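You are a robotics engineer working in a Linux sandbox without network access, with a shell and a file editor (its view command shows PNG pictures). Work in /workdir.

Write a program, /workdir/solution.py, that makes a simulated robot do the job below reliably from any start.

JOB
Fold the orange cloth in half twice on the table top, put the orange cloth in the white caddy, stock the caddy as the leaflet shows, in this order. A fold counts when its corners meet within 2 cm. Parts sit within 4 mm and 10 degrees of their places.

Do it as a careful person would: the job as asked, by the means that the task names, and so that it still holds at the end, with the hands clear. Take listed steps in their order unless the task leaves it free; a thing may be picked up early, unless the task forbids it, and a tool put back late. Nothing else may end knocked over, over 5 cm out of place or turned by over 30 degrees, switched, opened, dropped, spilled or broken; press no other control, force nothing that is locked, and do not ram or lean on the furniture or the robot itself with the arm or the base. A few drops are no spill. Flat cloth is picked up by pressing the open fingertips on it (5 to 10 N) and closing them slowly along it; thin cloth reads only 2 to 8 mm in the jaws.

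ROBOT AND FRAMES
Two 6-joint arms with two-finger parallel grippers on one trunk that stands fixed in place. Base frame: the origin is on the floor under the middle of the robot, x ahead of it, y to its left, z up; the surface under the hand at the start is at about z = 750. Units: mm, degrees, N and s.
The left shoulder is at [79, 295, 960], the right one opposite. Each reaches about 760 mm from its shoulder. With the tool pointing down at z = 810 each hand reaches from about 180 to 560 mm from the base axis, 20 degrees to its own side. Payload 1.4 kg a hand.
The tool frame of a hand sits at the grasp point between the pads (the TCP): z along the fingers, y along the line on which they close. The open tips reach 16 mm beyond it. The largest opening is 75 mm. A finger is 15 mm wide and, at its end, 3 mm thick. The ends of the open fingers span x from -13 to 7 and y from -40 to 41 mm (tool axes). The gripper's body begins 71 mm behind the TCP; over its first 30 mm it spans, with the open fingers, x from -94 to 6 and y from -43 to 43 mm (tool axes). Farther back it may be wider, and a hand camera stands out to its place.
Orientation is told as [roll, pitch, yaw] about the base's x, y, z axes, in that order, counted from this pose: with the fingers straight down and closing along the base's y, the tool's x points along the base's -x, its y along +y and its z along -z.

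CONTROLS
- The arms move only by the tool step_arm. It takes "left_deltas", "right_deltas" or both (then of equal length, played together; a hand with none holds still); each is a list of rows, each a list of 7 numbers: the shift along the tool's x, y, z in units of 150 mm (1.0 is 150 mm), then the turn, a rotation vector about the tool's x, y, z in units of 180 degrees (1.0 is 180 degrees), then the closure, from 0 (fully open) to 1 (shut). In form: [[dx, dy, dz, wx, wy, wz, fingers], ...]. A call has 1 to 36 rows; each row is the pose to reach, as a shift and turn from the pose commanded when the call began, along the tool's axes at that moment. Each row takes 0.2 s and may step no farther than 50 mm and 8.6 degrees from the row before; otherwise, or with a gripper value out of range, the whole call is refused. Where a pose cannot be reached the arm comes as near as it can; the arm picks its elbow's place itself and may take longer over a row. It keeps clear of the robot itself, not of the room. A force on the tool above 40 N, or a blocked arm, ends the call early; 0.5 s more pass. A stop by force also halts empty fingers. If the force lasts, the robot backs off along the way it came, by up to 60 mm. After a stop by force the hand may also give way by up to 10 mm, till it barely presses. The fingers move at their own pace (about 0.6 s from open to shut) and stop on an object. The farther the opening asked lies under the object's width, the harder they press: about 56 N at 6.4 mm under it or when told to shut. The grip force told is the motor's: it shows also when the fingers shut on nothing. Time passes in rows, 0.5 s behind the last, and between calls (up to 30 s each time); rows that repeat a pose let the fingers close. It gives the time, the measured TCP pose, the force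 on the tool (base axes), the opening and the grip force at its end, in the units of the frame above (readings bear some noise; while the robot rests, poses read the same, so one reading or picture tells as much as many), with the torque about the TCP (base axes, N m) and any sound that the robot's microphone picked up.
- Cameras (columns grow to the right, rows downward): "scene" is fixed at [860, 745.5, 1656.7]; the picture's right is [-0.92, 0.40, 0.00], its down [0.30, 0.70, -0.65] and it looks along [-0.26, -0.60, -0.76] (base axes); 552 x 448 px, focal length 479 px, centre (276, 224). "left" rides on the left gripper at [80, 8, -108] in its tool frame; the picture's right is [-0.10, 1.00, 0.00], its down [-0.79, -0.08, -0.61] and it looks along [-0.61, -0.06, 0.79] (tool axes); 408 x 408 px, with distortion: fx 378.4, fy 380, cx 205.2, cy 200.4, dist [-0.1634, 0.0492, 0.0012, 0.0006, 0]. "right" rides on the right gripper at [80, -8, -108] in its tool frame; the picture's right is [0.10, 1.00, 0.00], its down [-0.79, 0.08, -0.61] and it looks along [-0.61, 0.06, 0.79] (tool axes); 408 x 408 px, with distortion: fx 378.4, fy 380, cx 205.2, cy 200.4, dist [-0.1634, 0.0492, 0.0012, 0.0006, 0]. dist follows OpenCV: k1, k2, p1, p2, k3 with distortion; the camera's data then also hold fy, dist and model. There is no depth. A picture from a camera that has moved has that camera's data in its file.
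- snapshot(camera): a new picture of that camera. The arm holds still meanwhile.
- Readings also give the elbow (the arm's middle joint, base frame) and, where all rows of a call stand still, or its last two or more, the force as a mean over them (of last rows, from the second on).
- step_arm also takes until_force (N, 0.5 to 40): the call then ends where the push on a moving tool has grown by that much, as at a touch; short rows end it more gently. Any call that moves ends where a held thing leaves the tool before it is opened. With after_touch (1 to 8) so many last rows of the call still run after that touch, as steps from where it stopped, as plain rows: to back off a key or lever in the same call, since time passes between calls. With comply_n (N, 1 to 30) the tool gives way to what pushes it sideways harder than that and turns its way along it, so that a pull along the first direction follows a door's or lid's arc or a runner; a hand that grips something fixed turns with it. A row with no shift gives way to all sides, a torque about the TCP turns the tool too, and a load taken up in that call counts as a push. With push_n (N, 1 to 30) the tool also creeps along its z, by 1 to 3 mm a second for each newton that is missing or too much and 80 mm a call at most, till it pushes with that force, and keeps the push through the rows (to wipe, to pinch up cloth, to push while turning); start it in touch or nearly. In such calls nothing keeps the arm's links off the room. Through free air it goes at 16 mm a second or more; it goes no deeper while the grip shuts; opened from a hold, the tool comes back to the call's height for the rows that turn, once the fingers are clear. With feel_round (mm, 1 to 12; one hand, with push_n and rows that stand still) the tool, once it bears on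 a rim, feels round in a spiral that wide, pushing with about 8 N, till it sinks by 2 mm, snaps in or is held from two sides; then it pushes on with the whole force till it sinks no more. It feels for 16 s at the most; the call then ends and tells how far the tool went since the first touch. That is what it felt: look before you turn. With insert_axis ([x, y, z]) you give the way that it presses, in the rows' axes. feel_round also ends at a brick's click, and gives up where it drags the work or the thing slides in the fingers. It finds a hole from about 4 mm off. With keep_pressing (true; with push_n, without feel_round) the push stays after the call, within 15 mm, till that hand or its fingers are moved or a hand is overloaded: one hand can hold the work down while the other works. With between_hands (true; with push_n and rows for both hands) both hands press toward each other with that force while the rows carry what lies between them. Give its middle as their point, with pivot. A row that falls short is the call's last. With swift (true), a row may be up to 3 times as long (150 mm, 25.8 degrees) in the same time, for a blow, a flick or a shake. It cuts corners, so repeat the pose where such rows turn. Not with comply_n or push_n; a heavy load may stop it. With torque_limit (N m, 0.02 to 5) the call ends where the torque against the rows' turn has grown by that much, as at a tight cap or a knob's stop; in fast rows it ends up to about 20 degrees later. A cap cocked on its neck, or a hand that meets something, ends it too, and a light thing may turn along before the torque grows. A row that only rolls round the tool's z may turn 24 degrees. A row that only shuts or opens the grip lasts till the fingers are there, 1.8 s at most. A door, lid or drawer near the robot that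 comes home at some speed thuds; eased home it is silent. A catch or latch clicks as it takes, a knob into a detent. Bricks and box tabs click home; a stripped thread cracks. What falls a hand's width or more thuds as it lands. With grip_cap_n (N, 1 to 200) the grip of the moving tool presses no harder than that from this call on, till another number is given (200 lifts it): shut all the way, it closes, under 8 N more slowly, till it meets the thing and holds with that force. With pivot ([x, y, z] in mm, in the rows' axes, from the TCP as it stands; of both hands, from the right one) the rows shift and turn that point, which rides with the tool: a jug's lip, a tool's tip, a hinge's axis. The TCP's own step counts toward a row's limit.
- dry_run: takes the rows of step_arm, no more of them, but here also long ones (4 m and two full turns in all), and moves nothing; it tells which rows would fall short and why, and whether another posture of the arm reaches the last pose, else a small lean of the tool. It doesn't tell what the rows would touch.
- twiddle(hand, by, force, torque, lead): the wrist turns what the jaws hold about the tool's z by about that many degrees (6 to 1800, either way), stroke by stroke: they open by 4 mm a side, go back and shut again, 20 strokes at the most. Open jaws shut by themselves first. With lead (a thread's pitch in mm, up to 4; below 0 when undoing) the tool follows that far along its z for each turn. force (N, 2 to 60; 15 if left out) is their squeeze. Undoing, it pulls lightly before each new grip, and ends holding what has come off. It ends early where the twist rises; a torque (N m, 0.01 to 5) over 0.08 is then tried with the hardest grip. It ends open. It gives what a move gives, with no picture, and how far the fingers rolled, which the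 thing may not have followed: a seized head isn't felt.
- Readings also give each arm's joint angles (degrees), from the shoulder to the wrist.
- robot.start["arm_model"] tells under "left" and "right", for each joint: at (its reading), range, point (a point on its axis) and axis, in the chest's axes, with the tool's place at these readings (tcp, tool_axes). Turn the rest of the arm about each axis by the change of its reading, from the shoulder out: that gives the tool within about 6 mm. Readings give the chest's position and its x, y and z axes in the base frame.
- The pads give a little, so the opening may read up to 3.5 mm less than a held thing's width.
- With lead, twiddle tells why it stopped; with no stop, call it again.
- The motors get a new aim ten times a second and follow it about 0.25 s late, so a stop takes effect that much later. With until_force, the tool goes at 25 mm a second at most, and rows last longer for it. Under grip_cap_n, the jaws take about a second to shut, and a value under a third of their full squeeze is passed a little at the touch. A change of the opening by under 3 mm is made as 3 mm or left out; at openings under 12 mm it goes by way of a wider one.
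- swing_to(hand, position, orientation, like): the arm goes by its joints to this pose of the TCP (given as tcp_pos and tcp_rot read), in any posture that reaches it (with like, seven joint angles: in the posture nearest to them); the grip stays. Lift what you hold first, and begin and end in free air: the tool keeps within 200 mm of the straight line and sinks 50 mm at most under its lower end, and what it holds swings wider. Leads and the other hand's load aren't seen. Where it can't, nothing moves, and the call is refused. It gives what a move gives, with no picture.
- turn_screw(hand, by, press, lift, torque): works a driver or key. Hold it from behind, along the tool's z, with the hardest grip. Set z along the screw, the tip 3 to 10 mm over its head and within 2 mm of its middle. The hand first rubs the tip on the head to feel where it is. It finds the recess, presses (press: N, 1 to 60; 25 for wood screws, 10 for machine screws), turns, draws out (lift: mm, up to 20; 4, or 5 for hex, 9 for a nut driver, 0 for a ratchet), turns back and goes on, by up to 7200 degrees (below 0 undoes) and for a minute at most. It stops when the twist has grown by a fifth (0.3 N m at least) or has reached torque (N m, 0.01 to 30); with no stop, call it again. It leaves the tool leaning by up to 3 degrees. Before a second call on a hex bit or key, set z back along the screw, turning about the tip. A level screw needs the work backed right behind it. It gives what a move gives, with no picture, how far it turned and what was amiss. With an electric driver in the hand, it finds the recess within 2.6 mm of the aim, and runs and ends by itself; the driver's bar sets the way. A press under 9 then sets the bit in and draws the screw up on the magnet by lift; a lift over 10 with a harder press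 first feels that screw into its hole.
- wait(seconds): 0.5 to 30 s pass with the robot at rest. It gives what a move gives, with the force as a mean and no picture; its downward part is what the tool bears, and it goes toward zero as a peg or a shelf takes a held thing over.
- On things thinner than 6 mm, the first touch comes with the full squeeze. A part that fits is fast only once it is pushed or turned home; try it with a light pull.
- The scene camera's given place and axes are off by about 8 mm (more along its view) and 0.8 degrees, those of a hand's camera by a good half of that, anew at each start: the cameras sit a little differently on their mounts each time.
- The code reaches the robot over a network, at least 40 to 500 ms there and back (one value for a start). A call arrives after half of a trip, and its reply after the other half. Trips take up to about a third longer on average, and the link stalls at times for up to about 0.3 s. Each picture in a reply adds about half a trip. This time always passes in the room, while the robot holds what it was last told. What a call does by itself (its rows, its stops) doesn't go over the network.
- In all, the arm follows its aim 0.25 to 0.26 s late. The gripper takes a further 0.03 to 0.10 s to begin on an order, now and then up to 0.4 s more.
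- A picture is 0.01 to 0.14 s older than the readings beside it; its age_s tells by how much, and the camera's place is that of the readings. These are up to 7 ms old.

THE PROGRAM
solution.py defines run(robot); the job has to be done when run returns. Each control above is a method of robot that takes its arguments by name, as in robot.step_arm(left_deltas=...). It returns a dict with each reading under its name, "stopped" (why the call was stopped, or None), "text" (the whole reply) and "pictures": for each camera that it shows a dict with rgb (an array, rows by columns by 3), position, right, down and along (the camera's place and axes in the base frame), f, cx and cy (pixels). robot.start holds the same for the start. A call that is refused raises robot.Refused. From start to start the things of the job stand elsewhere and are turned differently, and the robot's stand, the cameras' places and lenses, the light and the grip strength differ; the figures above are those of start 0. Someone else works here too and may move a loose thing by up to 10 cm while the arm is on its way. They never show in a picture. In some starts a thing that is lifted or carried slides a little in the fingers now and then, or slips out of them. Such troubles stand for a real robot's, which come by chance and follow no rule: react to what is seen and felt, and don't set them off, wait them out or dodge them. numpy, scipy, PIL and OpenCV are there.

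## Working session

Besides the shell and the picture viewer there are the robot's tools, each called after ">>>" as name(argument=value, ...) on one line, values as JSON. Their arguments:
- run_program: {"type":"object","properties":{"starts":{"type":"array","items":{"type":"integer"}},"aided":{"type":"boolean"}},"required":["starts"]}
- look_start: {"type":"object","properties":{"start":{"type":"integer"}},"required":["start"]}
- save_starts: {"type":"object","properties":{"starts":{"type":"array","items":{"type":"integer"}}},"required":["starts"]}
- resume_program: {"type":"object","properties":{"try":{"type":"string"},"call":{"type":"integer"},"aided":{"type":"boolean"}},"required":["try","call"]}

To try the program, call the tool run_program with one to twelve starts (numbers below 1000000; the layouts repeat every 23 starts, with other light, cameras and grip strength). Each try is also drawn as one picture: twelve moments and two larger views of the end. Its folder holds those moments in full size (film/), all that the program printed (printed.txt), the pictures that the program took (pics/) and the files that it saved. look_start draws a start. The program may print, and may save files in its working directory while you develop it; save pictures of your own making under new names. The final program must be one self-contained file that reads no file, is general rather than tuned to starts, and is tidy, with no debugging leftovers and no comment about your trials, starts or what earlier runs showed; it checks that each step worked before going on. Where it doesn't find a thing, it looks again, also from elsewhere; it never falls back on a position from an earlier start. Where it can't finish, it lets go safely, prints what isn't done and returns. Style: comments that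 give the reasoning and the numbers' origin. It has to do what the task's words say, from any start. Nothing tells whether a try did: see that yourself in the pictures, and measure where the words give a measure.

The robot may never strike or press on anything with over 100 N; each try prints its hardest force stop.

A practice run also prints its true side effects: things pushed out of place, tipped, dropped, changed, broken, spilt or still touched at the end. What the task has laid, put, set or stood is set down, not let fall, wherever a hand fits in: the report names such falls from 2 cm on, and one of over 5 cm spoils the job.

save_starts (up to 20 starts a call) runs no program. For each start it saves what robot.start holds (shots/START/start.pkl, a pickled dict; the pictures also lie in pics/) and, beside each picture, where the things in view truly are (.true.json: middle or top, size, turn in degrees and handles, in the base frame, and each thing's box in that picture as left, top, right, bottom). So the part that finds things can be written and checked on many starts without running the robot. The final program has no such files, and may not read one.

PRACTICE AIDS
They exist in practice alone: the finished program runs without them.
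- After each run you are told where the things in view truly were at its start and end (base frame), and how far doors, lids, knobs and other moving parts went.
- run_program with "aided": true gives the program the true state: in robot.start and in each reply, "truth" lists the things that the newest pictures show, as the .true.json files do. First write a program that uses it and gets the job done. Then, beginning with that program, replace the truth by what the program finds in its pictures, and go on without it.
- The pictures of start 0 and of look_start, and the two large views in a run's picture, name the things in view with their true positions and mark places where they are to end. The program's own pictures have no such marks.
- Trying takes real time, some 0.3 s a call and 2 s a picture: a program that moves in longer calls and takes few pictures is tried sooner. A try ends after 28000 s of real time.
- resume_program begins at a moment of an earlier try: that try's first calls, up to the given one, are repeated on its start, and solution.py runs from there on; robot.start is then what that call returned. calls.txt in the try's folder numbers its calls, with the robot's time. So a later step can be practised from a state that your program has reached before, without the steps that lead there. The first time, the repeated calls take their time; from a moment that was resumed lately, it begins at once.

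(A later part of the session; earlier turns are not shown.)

>>> run_program(starts=[2369,2370,2372,2376,2386,2387,2390,2381], aided=true)

```text
start 2369: the program ran to its end; ended at 214 s after 103 calls; force stops 0; side effects: none; picture: runs/028_start2369/film.png
truly, at the start (base frame, mm): orange cloth middle [488.0, 83.0, 754.0], its own corners [[494.0, 257.0, 754.0], [314.0, 86.0, 753.0], [494.0, -81.0, 753.0], [648.0, 69.0, 753.0]], 97% lying open; white caddy top [723.0, 281.0, 754.0], turned -135.0 degrees; sealed blue spray middle [315.0, 48.0, 814.0], turned -55.0 degrees; small refill bottle middle [352.0, -32.0, 800.0], turned -54.0 degrees; small water bottle middle [290.0, -35.0, 800.0], turned -44.0 degrees; orange funnel middle [390.0, -92.0, 787.0], turned -54.0 degrees; neck brush middle [336.0, -130.0, 812.0], turned -54.0 degrees; kit board middle [329.0, -55.0, 769.0], turned -144.0 degrees; wiping cloth middle [429.0, -272.0, 760.0], its own corners [[439.0, -219.0, 753.0], [548.0, -249.0, 753.0], [480.0, -316.0, 760.0], [297.0, -264.0, 767.0]], 65% lying open; sponge middle [580.0, -99.0, 766.0]; label middle [635.0, -263.0, 751.0], turned -45.0 degrees; small funnel middle [665.0, -7.0, 784.0], turned -45.0 degrees; label middle [659.0, -239.0, 751.0], turned -45.0 degrees; bottle carton lid middle [569.0, -457.0, 878.0], turned to -0.0 degrees (shut 0.0, open 150.0); label backing card middle [665.0, -269.0, 750.0], turned -45.0 degrees; black spray button middle [740.0, -101.0, 863.0], slid to -0.0 (shut 0.0, open 6.0)
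truly, at the end (base frame, mm): orange cloth middle [446.0, 169.0, 756.0], its own corners [[505.0, 293.0, 759.0], [326.0, 127.0, 759.0], [318.0, 111.0, 759.0], [464.0, 299.0, 745.0]], 55% lying open; white caddy top [723.0, 281.0, 754.0], turned -135.0 degrees; sealed blue spray middle [315.0, 48.0, 814.0], turned -55.0 degrees; small refill bottle middle [352.0, -32.0, 800.0], turned -54.0 degrees; small water bottle middle [290.0, -35.0, 800.0], turned -44.0 degrees; orange funnel middle [390.0, -92.0, 787.0], turned -54.0 degrees; neck brush middle [336.0, -130.0, 812.0], turned -54.0 degrees; bottle carton lid middle [569.0, -457.0, 878.0], turned to -0.0 degrees (shut 0.0, open 150.0); wiping cloth middle [429.0, -272.0, 760.0], its own corners [[439.0, -219.0, 753.0], [548.0, -249.0, 753.0], [480.0, -316.0, 760.0], [297.0, -264.0, 767.0]], 65% lying open; bottle carton middle [576.0, -449.0, 814.0], turned -45.0 degrees
truly, parts that move: bottle carton lid turns from 0 (shut) to 150 (open) degrees: -0 at the start, -0 to -0 on the way, -0 at the end; black spray button slides from 0 (shut) to 6 (open) mm: -0 at the start, -0 to -0 on the way, -0 at the end; white spray button slides from 0 (shut) to 6 (open) mm: -0 at the start, -0 to -0 on the way, -0 at the end
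found 46 s 55.6 55.4 s 2.3 2.5 CRASH Trouble("the cloth's corners were not found")

start 2370: the program ran to its end; ended at 77 s after 37 calls; force stops 0; side effects: none; picture: runs/028_start2370/film.png
truly, at the start (base frame, mm): orange cloth middle [502.0, 28.0, 754.0], its own corners [[510.0, 202.0, 754.0], [327.0, 34.0, 753.0], [505.0, -136.0, 753.0], [661.0, 13.0, 753.0]], 98% lying open; table top top [885.0, -34.0, 750.0], turned -45.0 degrees; white caddy top [723.0, 210.0, 754.0], turned -135.0 degrees; sealed blue spray middle [275.0, -134.0, 814.0], turned 153.0 degrees; small refill bottle middle [352.0, -98.0, 800.0], turned -96.0 degrees; small water bottle middle [310.0, -10.0, 794.0], turned 64.0 degrees; orange funnel middle [417.0, -164.0, 787.0], turned -45.0 degrees; neck brush middle [370.0, -211.0, 812.0], turned -45.0 degrees; kit board middle [351.0, -138.0, 769.0], turned -135.0 degrees; wiping cloth middle [429.0, -343.0, 760.0], its own corners [[439.0, -290.0, 753.0], [548.0, -319.0, 753.0], [480.0, -387.0, 760.0], [297.0, -335.0, 767.0]], 65% lying open; sponge middle [580.0, -170.0, 766.0]; small funnel middle [665.0, -78.0, 784.0], turned -45.0 degrees; black spray button middle [740.0, -172.0, 863.0], slid to -0.0 (shut 0.0, open 6.0); label middle [635.0, -333.0, 751.0], turned -45.0 degrees
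truly, at the end (base frame, mm): orange cloth middle [494.0, 64.0, 753.0], its own corners [[494.0, 241.0, 750.0], [322.0, 63.0, 753.0], [498.0, -105.0, 753.0], [658.0, 62.0, 753.0]], 99% lying open; table top top [885.0, -34.0, 750.0], turned -45.0 degrees; white caddy top [723.0, 210.0, 754.0], turned -135.0 degrees; small refill bottle middle [352.0, -98.0, 800.0], turned -96.0 degrees; small water bottle middle [310.0, -10.0, 794.0], turned 64.0 degrees; orange funnel middle [417.0, -164.0, 787.0], turned -45.0 degrees; neck brush middle [370.0, -211.0, 812.0], turned -45.0 degrees; kit board middle [351.0, -138.0, 769.0], turned -135.0 degrees; white caddy middle [743.0, 190.0, 768.0], turned -135.0 degrees; sponge middle [580.0, -170.0, 766.0]; small funnel middle [665.0, -78.0, 784.0], turned -45.0 degrees; wiping cloth middle [429.0, -343.0, 760.0], its own corners [[439.0, -290.0, 753.0], [548.0, -319.0, 753.0], [480.0, -387.0, 760.0], [297.0, -335.0, 767.0]], 65% lying open; sprayer middle [740.0, -172.0, 806.0], turned -5.0 degrees; black spray button middle [740.0, -172.0, 863.0], slid to -0.0 (shut 0.0, open 6.0); spray bottle middle [740.0, -172.0, 798.0], turned -5.0 degrees
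truly, parts that move: black spray button slides from 0 (shut) to 6 (open) mm: -0 at the start, -0 to -0 on the way, -0 at the end; bottle carton lid turns from 0 (shut) to 150 (open) degrees: -0 at the start, -0 to -0 on the way, -0 at the end; white spray button slides from 0 (shut) to 6 (open) mm: -0 at the start, -0 to -0 on the way, -0 at the end
found 43 CRASH Trouble('the left hand was stopped on its way: out of reach')

start 2372: the program ran to its end; ended at 269 s after 126 calls; force stops 0; side effects: none; picture: runs/028_start2372/film.png
truly, at the start (base frame, mm): orange cloth middle [499.0, -54.0, 754.0], its own corners [[489.0, 120.0, 754.0], [325.0, -67.0, 753.0], [520.0, -217.0, 753.0], [659.0, -52.0, 753.0]], 98% lying open; white caddy top [723.0, 139.0, 754.0], turned -135.0 degrees; sealed blue spray middle [354.0, -176.0, 814.0], turned -60.0 degrees; small refill bottle middle [260.0, -170.0, 800.0], turned -151.0 degrees; small water bottle middle [335.0, -119.0, 800.0], turned 18.0 degrees; orange funnel middle [386.0, -241.0, 787.0], turned -60.0 degrees; neck brush middle [329.0, -274.0, 812.0], turned -60.0 degrees; kit board middle [330.0, -199.0, 769.0], turned -150.0 degrees; wiping cloth middle [429.0, -414.0, 760.0], its own corners [[439.0, -360.0, 753.0], [548.0, -390.0, 753.0], [480.0, -458.0, 760.0], [297.0, -405.0, 767.0]], 65% lying open; sponge middle [580.0, -240.0, 766.0]; small funnel middle [665.0, -148.0, 784.0], turned -45.0 degrees; label middle [635.0, -404.0, 751.0], turned -45.0 degrees
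truly, at the end (base frame, mm): orange cloth middle [680.0, 126.0, 773.0], its own corners [[616.0, 116.0, 778.0], [621.0, 101.0, 772.0], [609.0, 113.0, 760.0], [612.0, 116.0, 785.0]], 25% lying open; white caddy top [723.0, 139.0, 754.0], turned -135.0 degrees; sealed blue spray middle [354.0, -176.0, 814.0], turned -60.0 degrees; small water bottle middle [335.0, -119.0, 800.0], turned 18.0 degrees; orange funnel middle [386.0, -241.0, 787.0], turned -60.0 degrees; neck brush middle [329.0, -274.0, 812.0], turned -60.0 degrees; wiping cloth middle [429.0, -414.0, 760.0], its own corners [[439.0, -360.0, 753.0], [548.0, -390.0, 753.0], [480.0, -458.0, 760.0], [297.0, -405.0, 767.0]], 65% lying open; kit board middle [330.0, -199.0, 769.0], turned -150.0 degrees; bottle carton lid middle [569.0, -598.0, 878.0], turned to -0.0 degrees (shut 0.0, open 150.0); bottle carton middle [576.0, -590.0, 814.0], turned -45.0 degrees
truly, parts that move: bottle carton lid turns from 0 (shut) to 150 (open) degrees: -0 at the start, -0 to -0 on the way, -0 at the end; black spray button slides from 0 (shut) to 6 (open) mm: -0 at the start, -0 to -0 on the way, -0 at the end; white spray button slides from 0 (shut) to 6 (open) mm: -0 at the start, -0 to -0 on the way, -0 at the end
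found 48 s 2.4 2.4 F1 [11, 13] 137 s 5.5 F2 [8, 12, 17, 7, 14, 11] 217 s 8.9 in [4, 17, 16, 4, 8, 17] 269

start 2376: the program ran to its end; ended at 278 s after 142 calls; force stops 0; side effects: none; picture: runs/028_start2376/film.png
truly, at the start (base frame, mm): orange cloth middle [549.0, 127.0, 754.0], its own corners [[557.0, 301.0, 754.0], [375.0, 132.0, 753.0], [553.0, -38.0, 753.0], [708.0, 111.0, 753.0]], 98% lying open; table top top [920.0, 72.0, 750.0], turned -45.0 degrees; white caddy top [759.0, 316.0, 754.0], turned -135.0 degrees; sealed blue spray middle [251.0, -78.0, 766.0], turned 121.0 degrees; small refill bottle middle [365.0, -24.0, 800.0], turned 66.0 degrees; small water bottle middle [318.0, 21.0, 800.0], turned 43.0 degrees; orange funnel middle [461.0, -35.0, 787.0], turned 46.0 degrees; neck brush middle [389.0, -107.0, 812.0], turned -59.0 degrees; kit board middle [388.0, -32.0, 769.0], turned -149.0 degrees; wiping cloth middle [465.0, -237.0, 760.0], its own corners [[475.0, -184.0, 753.0], [583.0, -213.0, 753.0], [516.0, -281.0, 760.0], [332.0, -229.0, 767.0]], 65% lying open; sponge middle [615.0, -64.0, 766.0]
truly, at the end (base frame, mm): orange cloth middle [708.0, 302.0, 773.0], its own corners [[651.0, 286.0, 794.0], [649.0, 291.0, 788.0], [640.0, 286.0, 783.0], [650.0, 280.0, 799.0]], 25% lying open; table top top [920.0, 72.0, 750.0], turned -45.0 degrees; white caddy top [759.0, 316.0, 754.0], turned -135.0 degrees; sealed blue spray middle [251.0, -78.0, 766.0], turned 121.0 degrees; small refill bottle middle [365.0, -24.0, 800.0], turned 66.0 degrees; small water bottle middle [318.0, 21.0, 800.0], turned 43.0 degrees; orange funnel middle [461.0, -35.0, 787.0], turned 46.0 degrees; neck brush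 middle [389.0, -107.0, 812.0], turned -59.0 degrees; bottle carton lid middle [604.0, -421.0, 878.0], turned to -0.0 degrees (shut 0.0, open 150.0); wiping cloth middle [465.0, -237.0, 760.0], its own corners [[475.0, -184.0, 753.0], [583.0, -213.0, 753.0], [516.0, -281.0, 760.0], [332.0, -229.0, 767.0]], 65% lying open; small funnel middle [700.0, 28.0, 784.0], turned -45.0 degrees; kit board middle [388.0, -32.0, 769.0], turned -149.0 degrees; bottle carton middle [612.0, -414.0, 814.0], turned -45.0 degrees; sponge middle [615.0, -64.0, 766.0]
truly, parts that move: bottle carton lid turns from 0 (shut) to 150 (open) degrees: -0 at the start, -0 to -0 on the way, -0 at the end; black spray button slides from 0 (shut) to 6 (open) mm: -0 at the start, -0 to -0 on the way, -0 at the end
found 46 s 2.5 2.5 F1 [12, 10] 195 s 3.8 F2 [10, 9, 5, 9, 11, 12] 231 s 8.4 in [6, 10, 5, 12, 11, 11] 278

start 2386: the program ran to its end; ended at 259 s after 123 calls; force stops 0; side effects: none; picture: runs/028_start2386/film.png
truly, at the start (base frame, mm): orange cloth middle [498.0, -82.0, 754.0], its own corners [[375.0, 41.0, 754.0], [376.0, -207.0, 753.0], [621.0, -190.0, 753.0], [616.0, 25.0, 753.0]], 97% lying open; white caddy top [513.0, 210.0, 754.0], turned -90.0 degrees; sealed blue spray middle [402.0, -267.0, 814.0], turned -135.0 degrees; small refill bottle middle [467.0, -237.0, 800.0], turned 64.0 degrees; small water bottle middle [417.0, -352.0, 800.0], turned -4.0 degrees; orange funnel middle [531.0, -246.0, 787.0], turned 12.0 degrees; neck brush middle [545.0, -311.0, 812.0], turned 12.0 degrees; white caddy middle [541.0, 210.0, 768.0], turned -90.0 degrees; kit board middle [474.0, -287.0, 769.0], turned -78.0 degrees
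truly, at the end (base frame, mm): orange cloth middle [492.0, 152.0, 773.0], its own corners [[463.0, 90.0, 784.0], [479.0, 92.0, 777.0], [446.0, 82.0, 778.0], [465.0, 83.0, 791.0]], 27% lying open; white caddy top [513.0, 210.0, 754.0], turned -90.0 degrees; sealed blue spray middle [402.0, -267.0, 814.0], turned -135.0 degrees; small refill bottle middle [467.0, -237.0, 800.0], turned 64.0 degrees; small water bottle middle [417.0, -352.0, 800.0], turned -4.0 degrees; orange funnel middle [531.0, -246.0, 787.0], turned 12.0 degrees; neck brush middle [545.0, -311.0, 812.0], turned 12.0 degrees; white caddy middle [541.0, 210.0, 768.0], turned -90.0 degrees; kit board middle [474.0, -287.0, 769.0], turned -78.0 degrees
truly, parts that move: black spray button slides from 0 (shut) to 6 (open) mm: -0 at the start, -0 to -0 on the way, -0 at the end; white spray button slides from 0 (shut) to 6 (open) mm: -0 at the start, -0 to -0 on the way, -0 at the end
found 52 s 2.1 2.4 F1 [11, 24] 132 s 5.9 F2 [10, 25, 19, 13, 6, 16] 195 s 8.8 in [7, 34, 16, 19, 19, 17] 259

start 2387: the program ran to its end; ended at 299 s after 159 calls; force stops 0; side effects: none; picture: runs/028_start2387/film.png
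truly, at the start (base frame, mm): orange cloth middle [474.0, 5.0, 754.0], its own corners [[467.0, 179.0, 754.0], [300.0, -5.0, 753.0], [492.0, -158.0, 753.0], [634.0, 4.0, 753.0]], 98% lying open; table top top [850.0, -70.0, 750.0], turned -45.0 degrees; white caddy top [688.0, 175.0, 754.0], turned -135.0 degrees; sealed blue spray middle [272.0, -198.0, 814.0], turned -25.0 degrees; small refill bottle middle [282.0, -72.0, 800.0], turned 171.0 degrees; small water bottle middle [244.0, -124.0, 800.0], turned 50.0 degrees; orange funnel middle [424.0, -204.0, 781.0], turned -110.0 degrees; neck brush middle [291.0, -240.0, 812.0], turned -53.0 degrees; kit board middle [283.0, -166.0, 769.0], turned -143.0 degrees; wiping cloth middle [394.0, -378.0, 760.0], its own corners [[404.0, -325.0, 753.0], [512.0, -355.0, 753.0], [445.0, -422.0, 760.0], [262.0, -370.0, 767.0]], 65% lying open; sponge middle [544.0, -205.0, 766.0]; small funnel middle [629.0, -113.0, 784.0], turned -45.0 degrees; dust cap middle [705.0, -207.0, 862.0], turned -5.0 degrees; black spray button middle [705.0, -207.0, 863.0], slid to -0.0 (shut 0.0, open 6.0); label middle [599.0, -369.0, 751.0], turned -45.0 degrees; sprayer middle [705.0, -207.0, 806.0], turned -5.0 degrees
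truly, at the end (base frame, mm): orange cloth middle [648.0, 168.0, 773.0], its own corners [[585.0, 139.0, 780.0], [579.0, 149.0, 776.0], [579.0, 148.0, 770.0], [580.0, 148.0, 788.0]], 23% lying open; white caddy top [688.0, 175.0, 754.0], turned -135.0 degrees; sealed blue spray middle [272.0, -198.0, 814.0], turned -25.0 degrees; small refill bottle middle [282.0, -72.0, 800.0], turned 171.0 degrees; small water bottle middle [244.0, -124.0, 800.0], turned 50.0 degrees; orange funnel middle [424.0, -204.0, 781.0], turned -110.0 degrees; neck brush middle [291.0, -240.0, 812.0], turned -53.0 degrees; wiping cloth middle [394.0, -378.0, 760.0], its own corners [[404.0, -325.0, 753.0], [512.0, -355.0, 753.0], [445.0, -422.0, 760.0], [262.0, -370.0, 767.0]], 65% lying open; bottle carton lid middle [533.0, -563.0, 878.0], turned to -0.0 degrees (shut 0.0, open 150.0); kit board middle [283.0, -166.0, 769.0], turned -143.0 degrees; bottle carton middle [541.0, -555.0, 814.0], turned -45.0 degrees
truly, parts that move: black spray button slides from 0 (shut) to 6 (open) mm: -0 at the start, -0 to -0 on the way, -0 at the end; bottle carton lid turns from 0 (shut) to 150 (open) degrees: -0 at the start, -0 to -0 on the way, -0 at the end; white spray button slides from 0 (shut) to 6 (open) mm: -0 at the start, -0 to -0 on the way, -0 at the end
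found 42 s 2.6 3.0 F1 [12, 3] 156 s 4.4 F2 [1, 3, 14, 15, 16, 14] 218 s 8.1 in [10, 1, 12, 1, 11, 1] 299

start 2390: the program ran to its end; ended at 293 s after 134 calls; force stops 0; side effects: none; picture: runs/028_start2390/film.png
truly, at the start (base frame, mm): orange cloth middle [438.0, 331.0, 754.0], its own corners [[331.0, 468.0, 754.0], [302.0, 222.0, 753.0], [547.0, 208.0, 753.0], [569.0, 423.0, 753.0]], 98% lying open; table top top [750.0, 552.0, 750.0], turned 0.0 degrees; white caddy top [463.0, 610.0, 754.0], turned -90.0 degrees; sealed blue spray middle [409.0, 36.0, 814.0], turned -172.0 degrees; small refill bottle middle [349.0, -34.0, 768.0], turned -6.0 degrees; small water bottle middle [334.0, 119.0, 800.0], turned 136.0 degrees; orange funnel middle [409.0, 130.0, 787.0], turned -18.0 degrees; neck brush middle [480.0, 51.0, 812.0], turned -1.0 degrees; white caddy middle [491.0, 610.0, 768.0], turned -90.0 degrees; small funnel middle [625.0, 365.0, 784.0], turned 0.0 degrees; kit board middle [415.0, 90.0, 769.0], turned -91.0 degrees; sponge middle [630.0, 240.0, 766.0]
truly, at the end (base frame, mm): orange cloth middle [428.0, 559.0, 773.0], its own corners [[421.0, 490.0, 777.0], [397.0, 498.0, 780.0], [368.0, 484.0, 781.0], [410.0, 494.0, 788.0]], 29% lying open; table top top [750.0, 552.0, 750.0], turned 0.0 degrees; white caddy top [463.0, 610.0, 754.0], turned -90.0 degrees; sealed blue spray middle [409.0, 36.0, 814.0], turned -172.0 degrees; small refill bottle middle [349.0, -34.0, 768.0], turned -6.0 degrees; small water bottle middle [335.0, 120.0, 800.0], turned 132.0 degrees; orange funnel middle [409.0, 130.0, 787.0], turned -18.0 degrees; neck brush middle [480.0, 51.0, 812.0], turned -1.0 degrees; white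 caddy middle [491.0, 610.0, 768.0], turned -90.0 degrees; small funnel middle [625.0, 365.0, 784.0], turned 0.0 degrees
truly, parts that move: black spray button slides from 0 (shut) to 6 (open) mm: -0 at the start, -0 to -0 on the way, -0 at the end; white spray button slides from 0 (shut) to 6 (open) mm: -0 at the start, -0 to -0 on the way, -0 at the end
found 50 s 2.9 2.9 F1 [9, 6] 180 s 5.8 F2 [2, 4, 17, 20, 19, 19] 250 s 8.1 in [12, 32, 25, 43, 53, 14] 293

start 2381: the program ran to its end; ended at 254 s after 128 calls; force stops 0; side effects: none; picture: runs/028_start2381/film.png
truly, at the start (base frame, mm): orange cloth middle [522.0, 104.0, 754.0], its own corners [[524.0, 278.0, 754.0], [348.0, 103.0, 753.0], [532.0, -60.0, 753.0], [682.0, 94.0, 753.0]], 96% lying open; white caddy top [723.0, 281.0, 754.0], turned -135.0 degrees; sealed blue spray middle [443.0, -92.0, 814.0], turned -132.0 degrees; small refill bottle middle [256.0, -65.0, 800.0], turned -27.0 degrees; small water bottle middle [372.0, -32.0, 800.0], turned -82.0 degrees; orange funnel middle [305.0, 60.0, 781.0], turned -44.0 degrees; neck brush middle [350.0, -137.0, 812.0], turned -45.0 degrees; bottle carton lid middle [569.0, -457.0, 878.0], turned to -0.0 degrees (shut 0.0, open 150.0); wiping cloth middle [429.0, -272.0, 760.0], its own corners [[439.0, -219.0, 753.0], [548.0, -249.0, 753.0], [480.0, -316.0, 760.0], [297.0, -264.0, 767.0]], 65% lying open; bottle carton middle [576.0, -449.0, 814.0], turned -45.0 degrees; kit board middle [331.0, -65.0, 769.0], turned -135.0 degrees
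truly, at the end (base frame, mm): orange cloth middle [670.0, 270.0, 771.0], its own corners [[606.0, 256.0, 768.0], [603.0, 249.0, 763.0], [577.0, 283.0, 791.0], [599.0, 260.0, 774.0]], 29% lying open; white caddy top [723.0, 281.0, 754.0], turned -135.0 degrees; small refill bottle middle [256.0, -65.0, 800.0], turned -27.0 degrees; small water bottle middle [372.0, -32.0, 800.0], turned -82.0 degrees; orange funnel middle [305.0, 60.0, 781.0], turned -44.0 degrees; bottle carton lid middle [569.0, -457.0, 878.0], turned to -0.0 degrees (shut 0.0, open 150.0); wiping cloth middle [429.0, -272.0, 760.0], its own corners [[439.0, -219.0, 753.0], [548.0, -249.0, 753.0], [480.0, -316.0, 760.0], [297.0, -264.0, 767.0]], 65% lying open; bottle carton middle [576.0, -449.0, 814.0], turned -45.0 degrees
truly, parts that move: bottle carton lid turns from 0 (shut) to 150 (open) degrees: -0 at the start, -0 to -0 on the way, -0 at the end; black spray button slides from 0 (shut) to 6 (open) mm: -0 at the start, -0 to -0 on the way, -0 at the end; white spray button slides from 0 (shut) to 6 (open) mm: -0 at the start, -0 to -0 on the way, -0 at the end; pink spray button slides from 0 (shut) to 6 (open) mm: -0 at the start, -0 to -0 on the way, -0 at the end
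found 47 s 2.3 2.8 F1 [13, 12] 140 s 5.3 F2 [9, 12, 15, 5, 14, 13] 210 s 8.6 in [8, 43, 8, 32, 40, 12] 254
```

```bash
cd /workdir; for s in 2372 2376 2386 2390 2381 2387; do echo == $s; grep -E "STATE|## scoop|## measure|corner_below|## drag" runs/028_start$s/log.txt | cut -c1-190; done
```

```text
== 2372
  61.1 c27 ## measure [178.3  17.8 426.9  36.1] T 179,18,4 427,34,3 395,278,3 180,260,3 0.2s
  83.3 c38 ## drag [218.2  52.8 382.3  64.9] [184.4  16.  348.9  16. ] 0.3s
  90.1 c41 ## measure [143.2 -14.2 390.8 -19.4] T 144,-15,-2 391,-20,-2 394,223,3 160,228,3 0.2s
 106.9 c49 ## scoop True [('l', -1, array([40., 10.,  1.]), 2.4, array([162.2,  -2.1,   5.3]), array([-21.2, -14.8])), ('r', 1, array([ 40., -20.,   1.]), 2.4, array([372.5,  -3.7,   7. ]), 
 106.9 c50 STATE scooped 14 T 144,-10,16 390,-12,22 394,223,3 160,228,3
 106.9 c51 STATE scooped 15 T 144,-10,16 390,-12,22 394,223,3 160,228,3
 122.0 c57 ## corner_below [142.   -4.8] T 144,45,64 390,47,69 383,-17,8 144,-6,3 0.1s
 122.0 c58 ## corner_below [385.7 -14.7] T 144,45,64 390,47,69 383,-17,8 144,-6,3 0.0s
 125.7 c60 STATE laid [162.7  17.3  10.9] 18 T 144,13,23 379,5,28 383,-17,8 144,-6,3
 125.7 c61 STATE laid [361.1  10.7  12. ] 19 T 144,13,23 379,5,28 383,-17,8 144,-6,3
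 129.9 c63 STATE free 20 T 144,5,9 384,-3,10 383,-17,6 144,-6,3
 137.3 c66 ## measure [144.5  -5.1 380.4 -14.2] T 144,5,9 384,-3,10 383,-17,6 144,-6,3 0.2s
 140.1 c68 ## measure [144.1  -5.3 383.4 -15.1] T 144,5,9 384,-3,10 383,-17,6 144,-6,3 0.1s
 159.4 c79 ## drag [186.   22.8 343.9  16. ] [182.7  16.  340.8  24.3] 0.3s
 169.7 c84 ## measure [139.2 -15.  383.5  -3.3] T 143,-4,9 383,8,11 385,-5,8 142,-15,0 0.2s
 186.3 c90 ## scoop True [('l', -1, array([40.,  0.,  1.]), 5.5, array([164.4,  -0.6,   8.3]), array([-22.9, -15.5]))]
 186.3 c91 STATE scooped 26 T 144,-5,18 383,8,11 385,-5,7 144,-10,21
 198.8 c95 ## corner_below [389.   -3.2] T 375,38,64 384,9,11 387,-3,7 385,39,68 0.0s
 201.5 c97 STATE laid [363.8  18.3  17.7] 28 T 377,14,22 384,11,7 387,-2,5 387,14,25
 205.3 c99 STATE free 29 T 373,-1,16 385,11,10 387,-1,7 381,1,22
 216.7 c102 ## measure [274.  -27.  385.4   1.9] T 373,-1,16 385,11,10 387,-1,7 381,1,22 0.1s
 226.1 c105 ## measure [273.  -18.2 386.8  -1.7] T 373,-1,16 385,11,10 387,-1,7 381,1,22 0.1s
 237.2 c111 ## drag [353.1  30. ] [358.3  16. ] 0.1s
 239.4 c113 ## measure [277.3 -25.6 391.8 -14.3] T 378,-14,16 390,-1,10 392,-15,5 385,-12,22 0.1s
 251.0 c119 ## scoop True [('l', 1, array([40.,  0.,  1.]), 8.9, array([368.9,   6.2,  12. ]), array([ 22.4, -19.4]))]
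 251.0 c120 STATE scooped 34 T 378,-10,30 390,2,16 392,-10,19 385,-7,35
 268.9 c126 STATE in T 92,111,28 99,125,22 99,108,10 95,108,35
== 2376
  54.6 c27 ## measure [158.1  39.3 408.2  30. ] T 153,38,4 402,29,3 396,275,3 181,279,3 0.1s
  76.7 c38 ## drag [201.8  69.7 366.8  63.6] [184.5  16.  349.7  16. ] 0.4s
  87.8 c43 ## measure [148.7 -18.7 394.6 -12. ] T 139,-16,-3 387,-14,2 380,232,3 147,225,3 0.3s
 109.7 c54 ## drag [189.6  16.  351.9  18.9] [183.8  17.6 346.1  16. ] 0.3s
 117.4 c57 ## measure [134.6 -10.7 382.3 -19. ] T 132,-12,2 380,-20,-2 381,226,3 148,226,3 0.1s
 135.5 c63 ## drag [177.8  19.8 341.3  16. ] [184.1  16.  347.7  17.6] 0.3s
 145.2 c66 ## measure [142.8 -17.6 390.6 -17.1] T 137,-17,-4 386,-18,-1 381,226,3 147,225,3 0.1s
 161.1 c74 ## scoop True [('l', -1, array([40., 10.,  1.]), 2.5, array([160.3,  -2.1,   5.8]), array([-22.4, -17.7])), ('r', 1, array([ 30., -30.,   1.]), 2.5, array([368.6,   1.8,   7.3]), 
 161.1 c75 STATE scooped 17 T 140,-12,19 383,-6,25 384,222,3 147,225,3
 161.1 c76 STATE scooped 18 T 140,-12,19 383,-6,25 384,222,3 147,225,3
 176.0 c82 ## corner_below [154.7  -6.3] T 139,47,69 383,47,70 393,9,9 153,-7,3 0.0s
 176.0 c83 ## corner_below None T 139,47,69 383,47,70 393,9,9 153,-7,3 0.0s
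 177.7 c85 ## corner_below None T 154,67,68 380,77,70 393,9,9 153,-7,3 0.0s
 177.7 c86 ## corner_below None T 154,67,68 380,77,70 393,9,9 153,-7,3 0.0s
 180.8 c88 STATE laid [178.3  17.    8.4] 23 T 157,10,23 383,21,32 392,7,7 153,-8,3
 180.8 c89 STATE laid [368.5  27.7  13.2] 24 T 157,10,24 383,21,32 392,7,7 153,-8,3
 184.5 c91 STATE free 25 T 152,-2,10 385,3,11 395,2,8 150,-14,1
 195.1 c96 ## measure [155.4 -12.4 399.2   4.9] T 152,-2,10 385,3,11 395,2,8 150,-14,1 0.3s
 196.8 c98 ## measure [155.9 -13.8 398.6   3.5] T 152,-2,10 385,3,11 395,2,8 150,-14,1 0.1s
 209.3 c104 ## scoop True [('l', -1, array([40.,  0.,  1.]), 3.8, array([178.6,   0. ,   8.8]), array([-23.8, -14.7]))]
 209.3 c105 STATE scooped 30 T 153,-2,15 385,4,11 395,2,8 153,-8,20
 221.4 c109 ## corner_below [404.7   4.6] T 385,50,70 390,6,11 399,5,8 395,48,75 0.0s
 223.9 c111 STATE laid [381.2  27.8  16.9] 32 T 392,22,21 391,8,13 399,5,6 402,21,26
 227.3 c113 STATE free 33 T 391,12,20 392,7,11 400,6,7 401,15,24
 231.4 c115 ## measure [300.1  -8.5 409.6   8.8] T 391,12,20 392,7,11 400,6,7 401,15,24 0.1s
 233.4 c117 ## measure [299.1  -9.2 409.5   7.9] T 391,12,20 392,7,11 400,6,7 401,15,24 0.1s
 250.2 c127 ## drag [376.4  39.5] [381.9  16. ] 0.2s
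 251.3 c129 ## measure [300.4 -31.7 409.3 -13.4] T 396,-15,17 396,-20,8 404,-22,3 404,-13,22 0.1s
 261.4 c135 ## scoop True [('l', 1, array([ 40., -20.,   1.]), 8.4, array([389.8,   3.6,   9.8]), array([ 20.4, -23.6]))]
 261.4 c136 STATE scooped 38 T 397,-11,28 397,-12,26 403,-11,22 405,-9,30
 278.3 c142 STATE in T 98,115,44 95,110,38 105,107,33 103,118,49
== 2386
  55.9 c26 ## measure [172.9  32.  421.9  34. ] T 169,32,4 417,33,3 400,278,3 185,273,3 0.1s
  72.9 c34 ## drag [215.   64.3 379.3  65.6] [184.3  16.  348.7  16. ] 0.2s
  80.8 c39 ## measure [144.6 -13.2 390.7 -18.7] T 140,-13,1 386,-18,-1 391,226,3 155,229,3 0.2s
  98.1 c47 ## scoop True [('l', -1, array([40., 30., -1.]), 2.1, array([162. ,  -3.3,   5.6]), array([-20.4, -10.2])), ('r', 1, array([ 40., -10.,   1.]), 2.4, array([375.8,  -4.7,   4.1]), 
  98.1 c48 STATE scooped 15 T 141,-6,11 386,-13,14 391,226,3 155,229,3
  98.1 c49 STATE scooped 16 T 141,-6,11 386,-13,14 391,226,3 155,229,3
 113.2 c55 ## corner_below [149.2 -13.8] T 140,43,59 387,43,66 389,-11,9 149,-15,0 0.0s
 113.2 c56 ## corner_below None T 141,43,59 387,43,66 389,-11,9 149,-15,0 0.0s
 115.4 c58 ## corner_below [150.2 -13.4] T 147,54,58 385,72,67 389,-11,9 149,-15,0 0.0s
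 115.4 c59 ## corner_below None T 147,54,58 385,72,67 389,-11,9 149,-15,0 0.0s
 119.2 c61 STATE laid [170.6   4.2  10.5] 21 T 149,2,17 387,16,22 388,-10,9 150,-13,3
 119.2 c62 STATE laid [376.7  22.3   9.2] 22 T 149,2,17 387,16,22 388,-10,9 150,-13,3
 123.3 c64 STATE free 23 T 151,-9,9 391,8,10 389,-16,8 149,-20,0
 131.6 c67 ## measure [159.6 -21.3 392.7 -14.3] T 151,-9,9 391,8,10 389,-16,8 149,-20,0 0.2s
 134.0 c69 ## measure [158.6 -21.2 393.6 -13.9] T 151,-9,9 391,8,10 389,-16,8 149,-20,0 0.1s
 148.5 c76 ## drag [197.4  16.  352.6  16. ] [182.   22.2 337.1  25.9] 0.2s
 154.2 c79 ## measure [142.3 -15.5 378.2  -6.6] T 136,-4,9 377,15,10 375,-9,9 134,-15,0 0.1s
 171.8 c85 ## scoop True [('r', -1, array([40., 10.,  1.]), 5.9, array([166. ,   0.8,   8.7]), array([-24.5, -15.8]))]
 171.8 c86 STATE scooped 28 T 136,-5,18 378,16,10 376,-8,9 134,-10,19
 185.1 c90 ## corner_below [381.7  -6.4] T 370,37,69 379,17,10 378,-8,9 382,40,71 0.0s
 187.8 c92 STATE laid [358.5  15.7  15.1] 30 T 375,11,22 378,19,5 378,-4,6 387,14,24
 191.4 c94 STATE free 31 T 378,7,16 380,26,9 380,1,8 387,12,22
 195.1 c96 ## measure [281.5 -13.8 391.2   5.9] T 378,7,16 380,26,9 380,1,8 387,12,22 0.1s
 197.3 c98 ## measure [281.5 -15.6 393.3   6. ] T 378,7,16 380,26,9 380,1,8 387,12,22 0.1s
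 215.3 c107 ## drag [358.3  37.3] [365.4  16. ] 0.2s
 216.9 c109 ## measure [286.6 -37.3 394.8 -16.8] T 382,-21,15 386,-2,9 383,-28,3 390,-17,21 0.1s
 240.9 c116 ## scoop True [('l', 1, array([40.,  0., -1.]), 8.8, array([371.2,  -0.2,  12.5]), array([ 19.6, -13.2]))]
 240.9 c117 STATE scooped 36 T 388,-19,35 391,-4,15 386,-18,30 396,-17,37
 258.9 c123 STATE in T 120,120,34 118,136,27 128,103,28 127,122,41
== 2390
  56.4 c27 ## measure [145.4  39.7 392.1   9.8] T 142,38,4 388,9,3 402,254,3 187,276,3 0.2s
  80.0 c38 ## drag [191.2  66.4 354.   46.7] [184.2  16.  348.3  16. ] 0.4s
  90.5 c41 ## measure [139.3 -15.3 383.3 -22.9] T 135,-15,-4 382,-23,-4 382,223,3 149,223,3 0.2s
 113.4 c52 ## drag [181.8  16.  343.   16. ] [183.5  16.6 344.6  21.6] 0.3s
 127.1 c57 ## measure [143.7 -18.  387.1 -17.2] T 136,-16,-4 383,-18,-1 382,223,3 149,223,3 0.3s
 148.0 c65 ## scoop True [('l', -1, array([35., 10.,  1.]), 2.9, array([158. ,  -1.1,   6.4]), array([-21.7, -15.5])), ('r', 1, array([ 30., -20.,   1.]), 2.9, array([358.6,  -2.8,  10.5]), 
 148.0 c66 STATE scooped 16 T 140,-11,21 376,-12,31 385,218,3 149,223,3
 148.0 c67 STATE scooped 17 T 140,-11,21 376,-12,31 385,218,3 149,223,3
 162.2 c73 ## corner_below [145.9  -4.5] T 140,41,69 380,40,66 387,1,9 146,-6,3 0.0s
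 162.2 c74 ## corner_below [384.7   0.7] T 140,41,69 380,40,66 387,1,9 146,-6,3 0.0s
 164.9 c76 STATE laid [167.   18.1  11.3] 20 T 147,11,27 373,16,34 383,1,10 146,-6,3
 164.9 c77 STATE laid [355.8  24.7  12.4] 21 T 147,11,27 373,16,34 383,1,10 146,-6,3
 168.4 c79 STATE free 22 T 146,-2,10 382,3,12 387,0,8 146,-11,2
 180.1 c84 ## measure [148.3  -9.8 389.6   3.6] T 146,-2,10 382,3,12 387,0,8 146,-11,2 0.2s
 181.9 c86 ## measure [147.6  -9.1 388.3   4.9] T 146,-2,10 382,3,12 387,0,8 146,-11,2 0.1s
 201.3 c92 ## drag [186.8  23.  345.9  27.5] [183.   16.  342.1  19.8] 0.3s
 211.9 c95 ## measure [144.2 -15.8 384.2  -4.5] T 142,-7,9 377,-4,12 382,-6,7 142,-15,0 0.1s
 228.0 c101 ## scoop True [('l', -1, array([35.,  0.,  1.]), 5.8, array([165. ,   1.8,   8.8]), array([-22. , -17.6]))]
 228.0 c102 STATE scooped 28 T 143,-6,22 379,-2,12 384,-5,7 144,-9,23
 240.0 c106 ## corner_below [400.1   2.7] T 377,35,72 394,3,12 399,1,7 388,37,73 0.0s
 242.4 c108 STATE laid [378.8  26.4  15.9] 30 T 392,19,28 396,4,11 400,2,6 403,21,29
 245.7 c110 STATE free 31 T 400,17,15 396,0,11 400,-2,7 402,18,21
 249.9 c112 ## measure [303.7 -27.9 400.4  -0.5] T 400,17,15 396,0,11 400,-2,7 402,18,21 0.1s
 251.9 c114 ## measure [302.3 -28.2 399.3  -0.9] T 400,17,15 396,0,11 400,-2,7 402,18,21 0.1s
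 260.6 c119 ## drag [364.5  29.7] [375.  16.] 0.1s
 262.5 c121 ## measure [309.6 -38.2 408.6 -14.1] T 409,5,15 404,-13,9 409,-15,3 411,5,21 0.1s
 274.5 c127 ## scoop True [('l', 1, array([ 35., -10.,  -1.]), 8.1, array([382.9,   6.8,  13.2]), array([ 18.9, -21.2]))]
 274.5 c128 STATE scooped 36 T 409,6,16 403,-4,27 408,-3,21 408,4,22
 292.6 c134 STATE in T 120,128,27 112,104,30 126,75,31 116,117,38
== 2381
  59.0 c29 ## measure [142.3  30.6 389.   31.9] T 143,31,4 391,31,3 376,276,3 161,273,3 0.2s
  80.1 c40 ## drag [184.   62.9 346.9  63.7] [184.   16.  346.8  16. ] 0.2s
  86.8 c43 ## measure [141.4 -16.1 388.3 -18. ] T 144,-15,-3 392,-18,-2 388,224,3 152,227,3 0.1s
 104.1 c51 ## scoop True [('l', -1, array([40., 10.,  1.]), 2.3, array([159.6,  -5.7,   6.2]), array([-21.6, -12.8])), ('r', 1, array([ 40., -30.,   1.]), 2.8, array([365.7,  -2.1,  10. ]), 
 104.1 c52 STATE scooped 15 T 144,-10,15 390,-10,21 390,223,3 152,227,3
 104.1 c53 STATE scooped 16 T 144,-10,15 390,-10,21 390,223,3 152,227,3
 119.1 c59 ## corner_below [151.   -3.6] T 145,42,57 389,44,64 395,1,9 154,-4,3 0.0s
 119.1 c60 ## corner_below None T 145,42,57 389,44,64 395,1,9 154,-4,3 0.0s
 121.4 c62 ## corner_below None T 155,67,64 387,73,70 395,1,9 154,-4,3 0.0s
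 121.4 c63 ## corner_below None T 155,67,64 387,73,70 395,1,9 154,-4,3 0.0s
 125.1 c65 STATE laid [175.2  16.   10.4] 21 T 159,14,19 385,21,29 390,-2,12 154,-4,3
 125.1 c66 STATE laid [362.9  27.1  15.1] 22 T 159,14,19 385,21,29 389,-1,12 154,-4,3
 128.9 c68 STATE free 23 T 157,2,12 390,6,11 395,-5,8 152,-10,2
 140.1 c73 ## measure [148.8  -9.9 391.   -2.9] T 157,2,12 390,6,11 395,-5,8 152,-10,2 0.3s
 142.5 c75 ## measure [152.2 -11.9 392.3  -5. ] T 157,2,12 390,6,11 395,-5,8 152,-10,2 0.1s
 164.0 c86 ## drag [192.1  19.  350.7  18.8] [182.8  16.  341.4  19.8] 0.3s
 172.6 c89 ## measure [143.7 -17.9 385.7  -3.6] T 149,-3,9 383,6,11 387,-4,8 145,-16,0 0.1s
 189.5 c95 ## scoop True [('l', -1, array([ 40., -10.,   1.]), 5.3, array([167.4,   3. ,   7.3]), array([-22.6, -22. ]))]
 189.5 c96 STATE scooped 29 T 151,0,18 384,7,11 388,-5,8 148,-7,22
 202.0 c100 ## corner_below [391.8  -2.5] T 381,46,69 387,9,11 392,-3,8 393,46,75 0.0s
 204.6 c102 STATE laid [369.9  28.3  18.2] 31 T 387,24,25 387,12,10 392,0,7 400,24,31
 208.2 c104 STATE free 32 T 378,0,14 388,11,10 392,0,7 387,-3,19
 210.2 c106 ## measure [283.6 -17.5 387.9  -0.7] T 378,0,14 388,11,10 392,0,7 387,-3,19 0.1s
 213.9 c108 ## measure [279.7 -18.4 387.8  -0.6] T 378,0,14 388,11,10 392,0,7 387,-3,19 0.1s
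 223.2 c113 ## drag [354.9  30.9] [360.8  16. ] 0.1s
 225.2 c115 ## measure [281.5 -29.2 396.3 -16.2] T 384,-15,14 394,-3,10 398,-15,4 392,-17,20 0.1s
 236.6 c121 ## scoop True [('l', 1, array([40.,  0.,  1.]), 8.6, array([371.6,   7. ,  12.7]), array([ 23.1, -21.9]))]
 236.6 c122 STATE scooped 37 T 385,-11,33 393,0,20 396,-11,21 391,-12,41
 254.1 c128 STATE in T 100,105,18 107,108,13 102,65,41 103,97,24
== 2387
  51.1 c25 ## measure [143.    8.3 390.5  21.3] T 153,11,4 402,23,3 374,267,3 159,253,3 0.1s
  71.8 c36 ## drag [183.4  42.5 346.8  51. ] [184.1  16.  347.7  16. ] 0.2s
  79.7 c39 ## measure [143.7 -15.2 393.1 -10.1] T 154,-14,1 402,-10,3 392,234,3 157,229,3 0.1s
  94.6 c45 ## drag [185.4  17.7 350.1  21. ] [184.4  16.  349.1  16. ] 0.2s
 102.6 c48 ## measure [142.6 -16.2 391.4 -15.5] T 153,-15,0 403,-15,1 393,231,3 157,228,3 0.2s
 123.0 c56 ## scoop True [('l', -1, array([45., 20.,  1.]), 2.6, array([167.2,  -0. ,   7.8]), array([-19.7, -20.7])), ('r', 1, array([30.,  0.,  1.]), 3.0, array([373.1,  -3.1,   6.8]), arr
 123.0 c57 STATE scooped 14 T 153,-9,23 400,-12,21 395,227,3 156,227,3
 123.0 c58 STATE scooped 15 T 153,-9,23 400,-12,21 395,227,3 156,227,3
 138.3 c64 ## corner_below [133.9   4.4] T 155,50,70 400,35,67 382,-17,8 141,5,3 0.0s
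 138.3 c65 ## corner_below [374.3 -16.7] T 155,50,70 400,35,67 382,-17,8 141,5,3 0.1s
 141.4 c67 STATE laid [153.4  33.9  14.5] 18 T 142,28,33 379,-7,24 382,-18,7 142,5,3
 141.4 c68 STATE laid [351.1  -1.4   9.4] 19 T 142,28,33 379,-7,24 382,-18,7 142,5,3
 145.1 c70 STATE free 20 T 141,9,10 379,-17,10 382,-18,4 143,-3,3
 156.4 c74 ## measure [127.2  -1.7 368.7 -13.5] T 141,9,10 379,-17,10 382,-18,4 143,-3,3 0.7s
 158.7 c76 ## measure [129.3  -1.8 366.6 -15.7] T 141,9,10 379,-17,10 382,-18,4 143,-3,3 0.1s
 175.2 c85 ## drag [171.3  25.6 327.9  15.9] [182.4  16.  339.3  24.1] 0.3s
 181.2 c88 ## measure [144.8 -17.7 382.7  -0.5] T 156,-7,9 393,-3,12 397,-5,7 158,-17,0 0.1s
 193.4 c94 ## scoop True [('l', -1, array([ 40., -10.,   1.]), 4.4, array([169.3,   1.1,   8.2]), array([-22.6, -22. ]))]
 193.4 c95 STATE scooped 25 T 157,-4,22 395,-1,12 398,-3,7 163,-10,24
 205.4 c99 ## corner_below [392.3  -0.6] T 389,54,76 400,1,12 403,-1,7 393,54,80 0.0s
 208.1 c101 STATE laid [367.7  31.   20.6] 27 T 397,26,32 400,1,13 403,-1,8 402,27,36
 211.5 c103 STATE free 28 T 402,16,15 400,2,12 403,0,6 402,15,21
 217.9 c107 ## measure [284.9 -14.9 390.1   2.2] T 402,16,15 400,2,12 403,0,6 402,15,21 0.2s
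 220.1 c109 ## measure [283.1 -17.9 390.8  -0.5] T 402,16,15 400,2,12 403,0,6 402,15,21 0.1s
 233.0 c117 ## drag [358.   31.1] [363.8  16. ] 0.1s
 237.1 c121 ## measure [294.1 -33.4 398.1 -20.2] T 410,-3,15 409,-18,9 412,-20,3 411,-3,21 0.2s
 251.3 c131 ## drag [367.1  15.7] [372.1  20.2] 0.1s
 255.2 c135 ## measure [307.3 -32.2 408.2  -8.6] T 420,9,15 419,-7,11 422,-9,5 421,8,21 0.2s
 266.6 c142 ## drag [374.4  22.4] [383.  16.] 0.1s
 270.8 c146 ## measure [316.8 -36.8 417.7 -13.4] T 430,5,15 429,-11,9 431,-12,3 431,4,21 0.2s
 281.9 c152 ## scoop True [('l', 1, array([35., 10.,  1.]), 8.1, array([399.7,   8. ,  13.7]), array([ 20.3, -21.1]))]
 281.9 c153 STATE scooped 39 T 432,11,18 431,5,22 432,1,18 430,7,28
 299.2 c159 STATE in T 98,123,30 95,111,26 96,112,20 95,113,38
```

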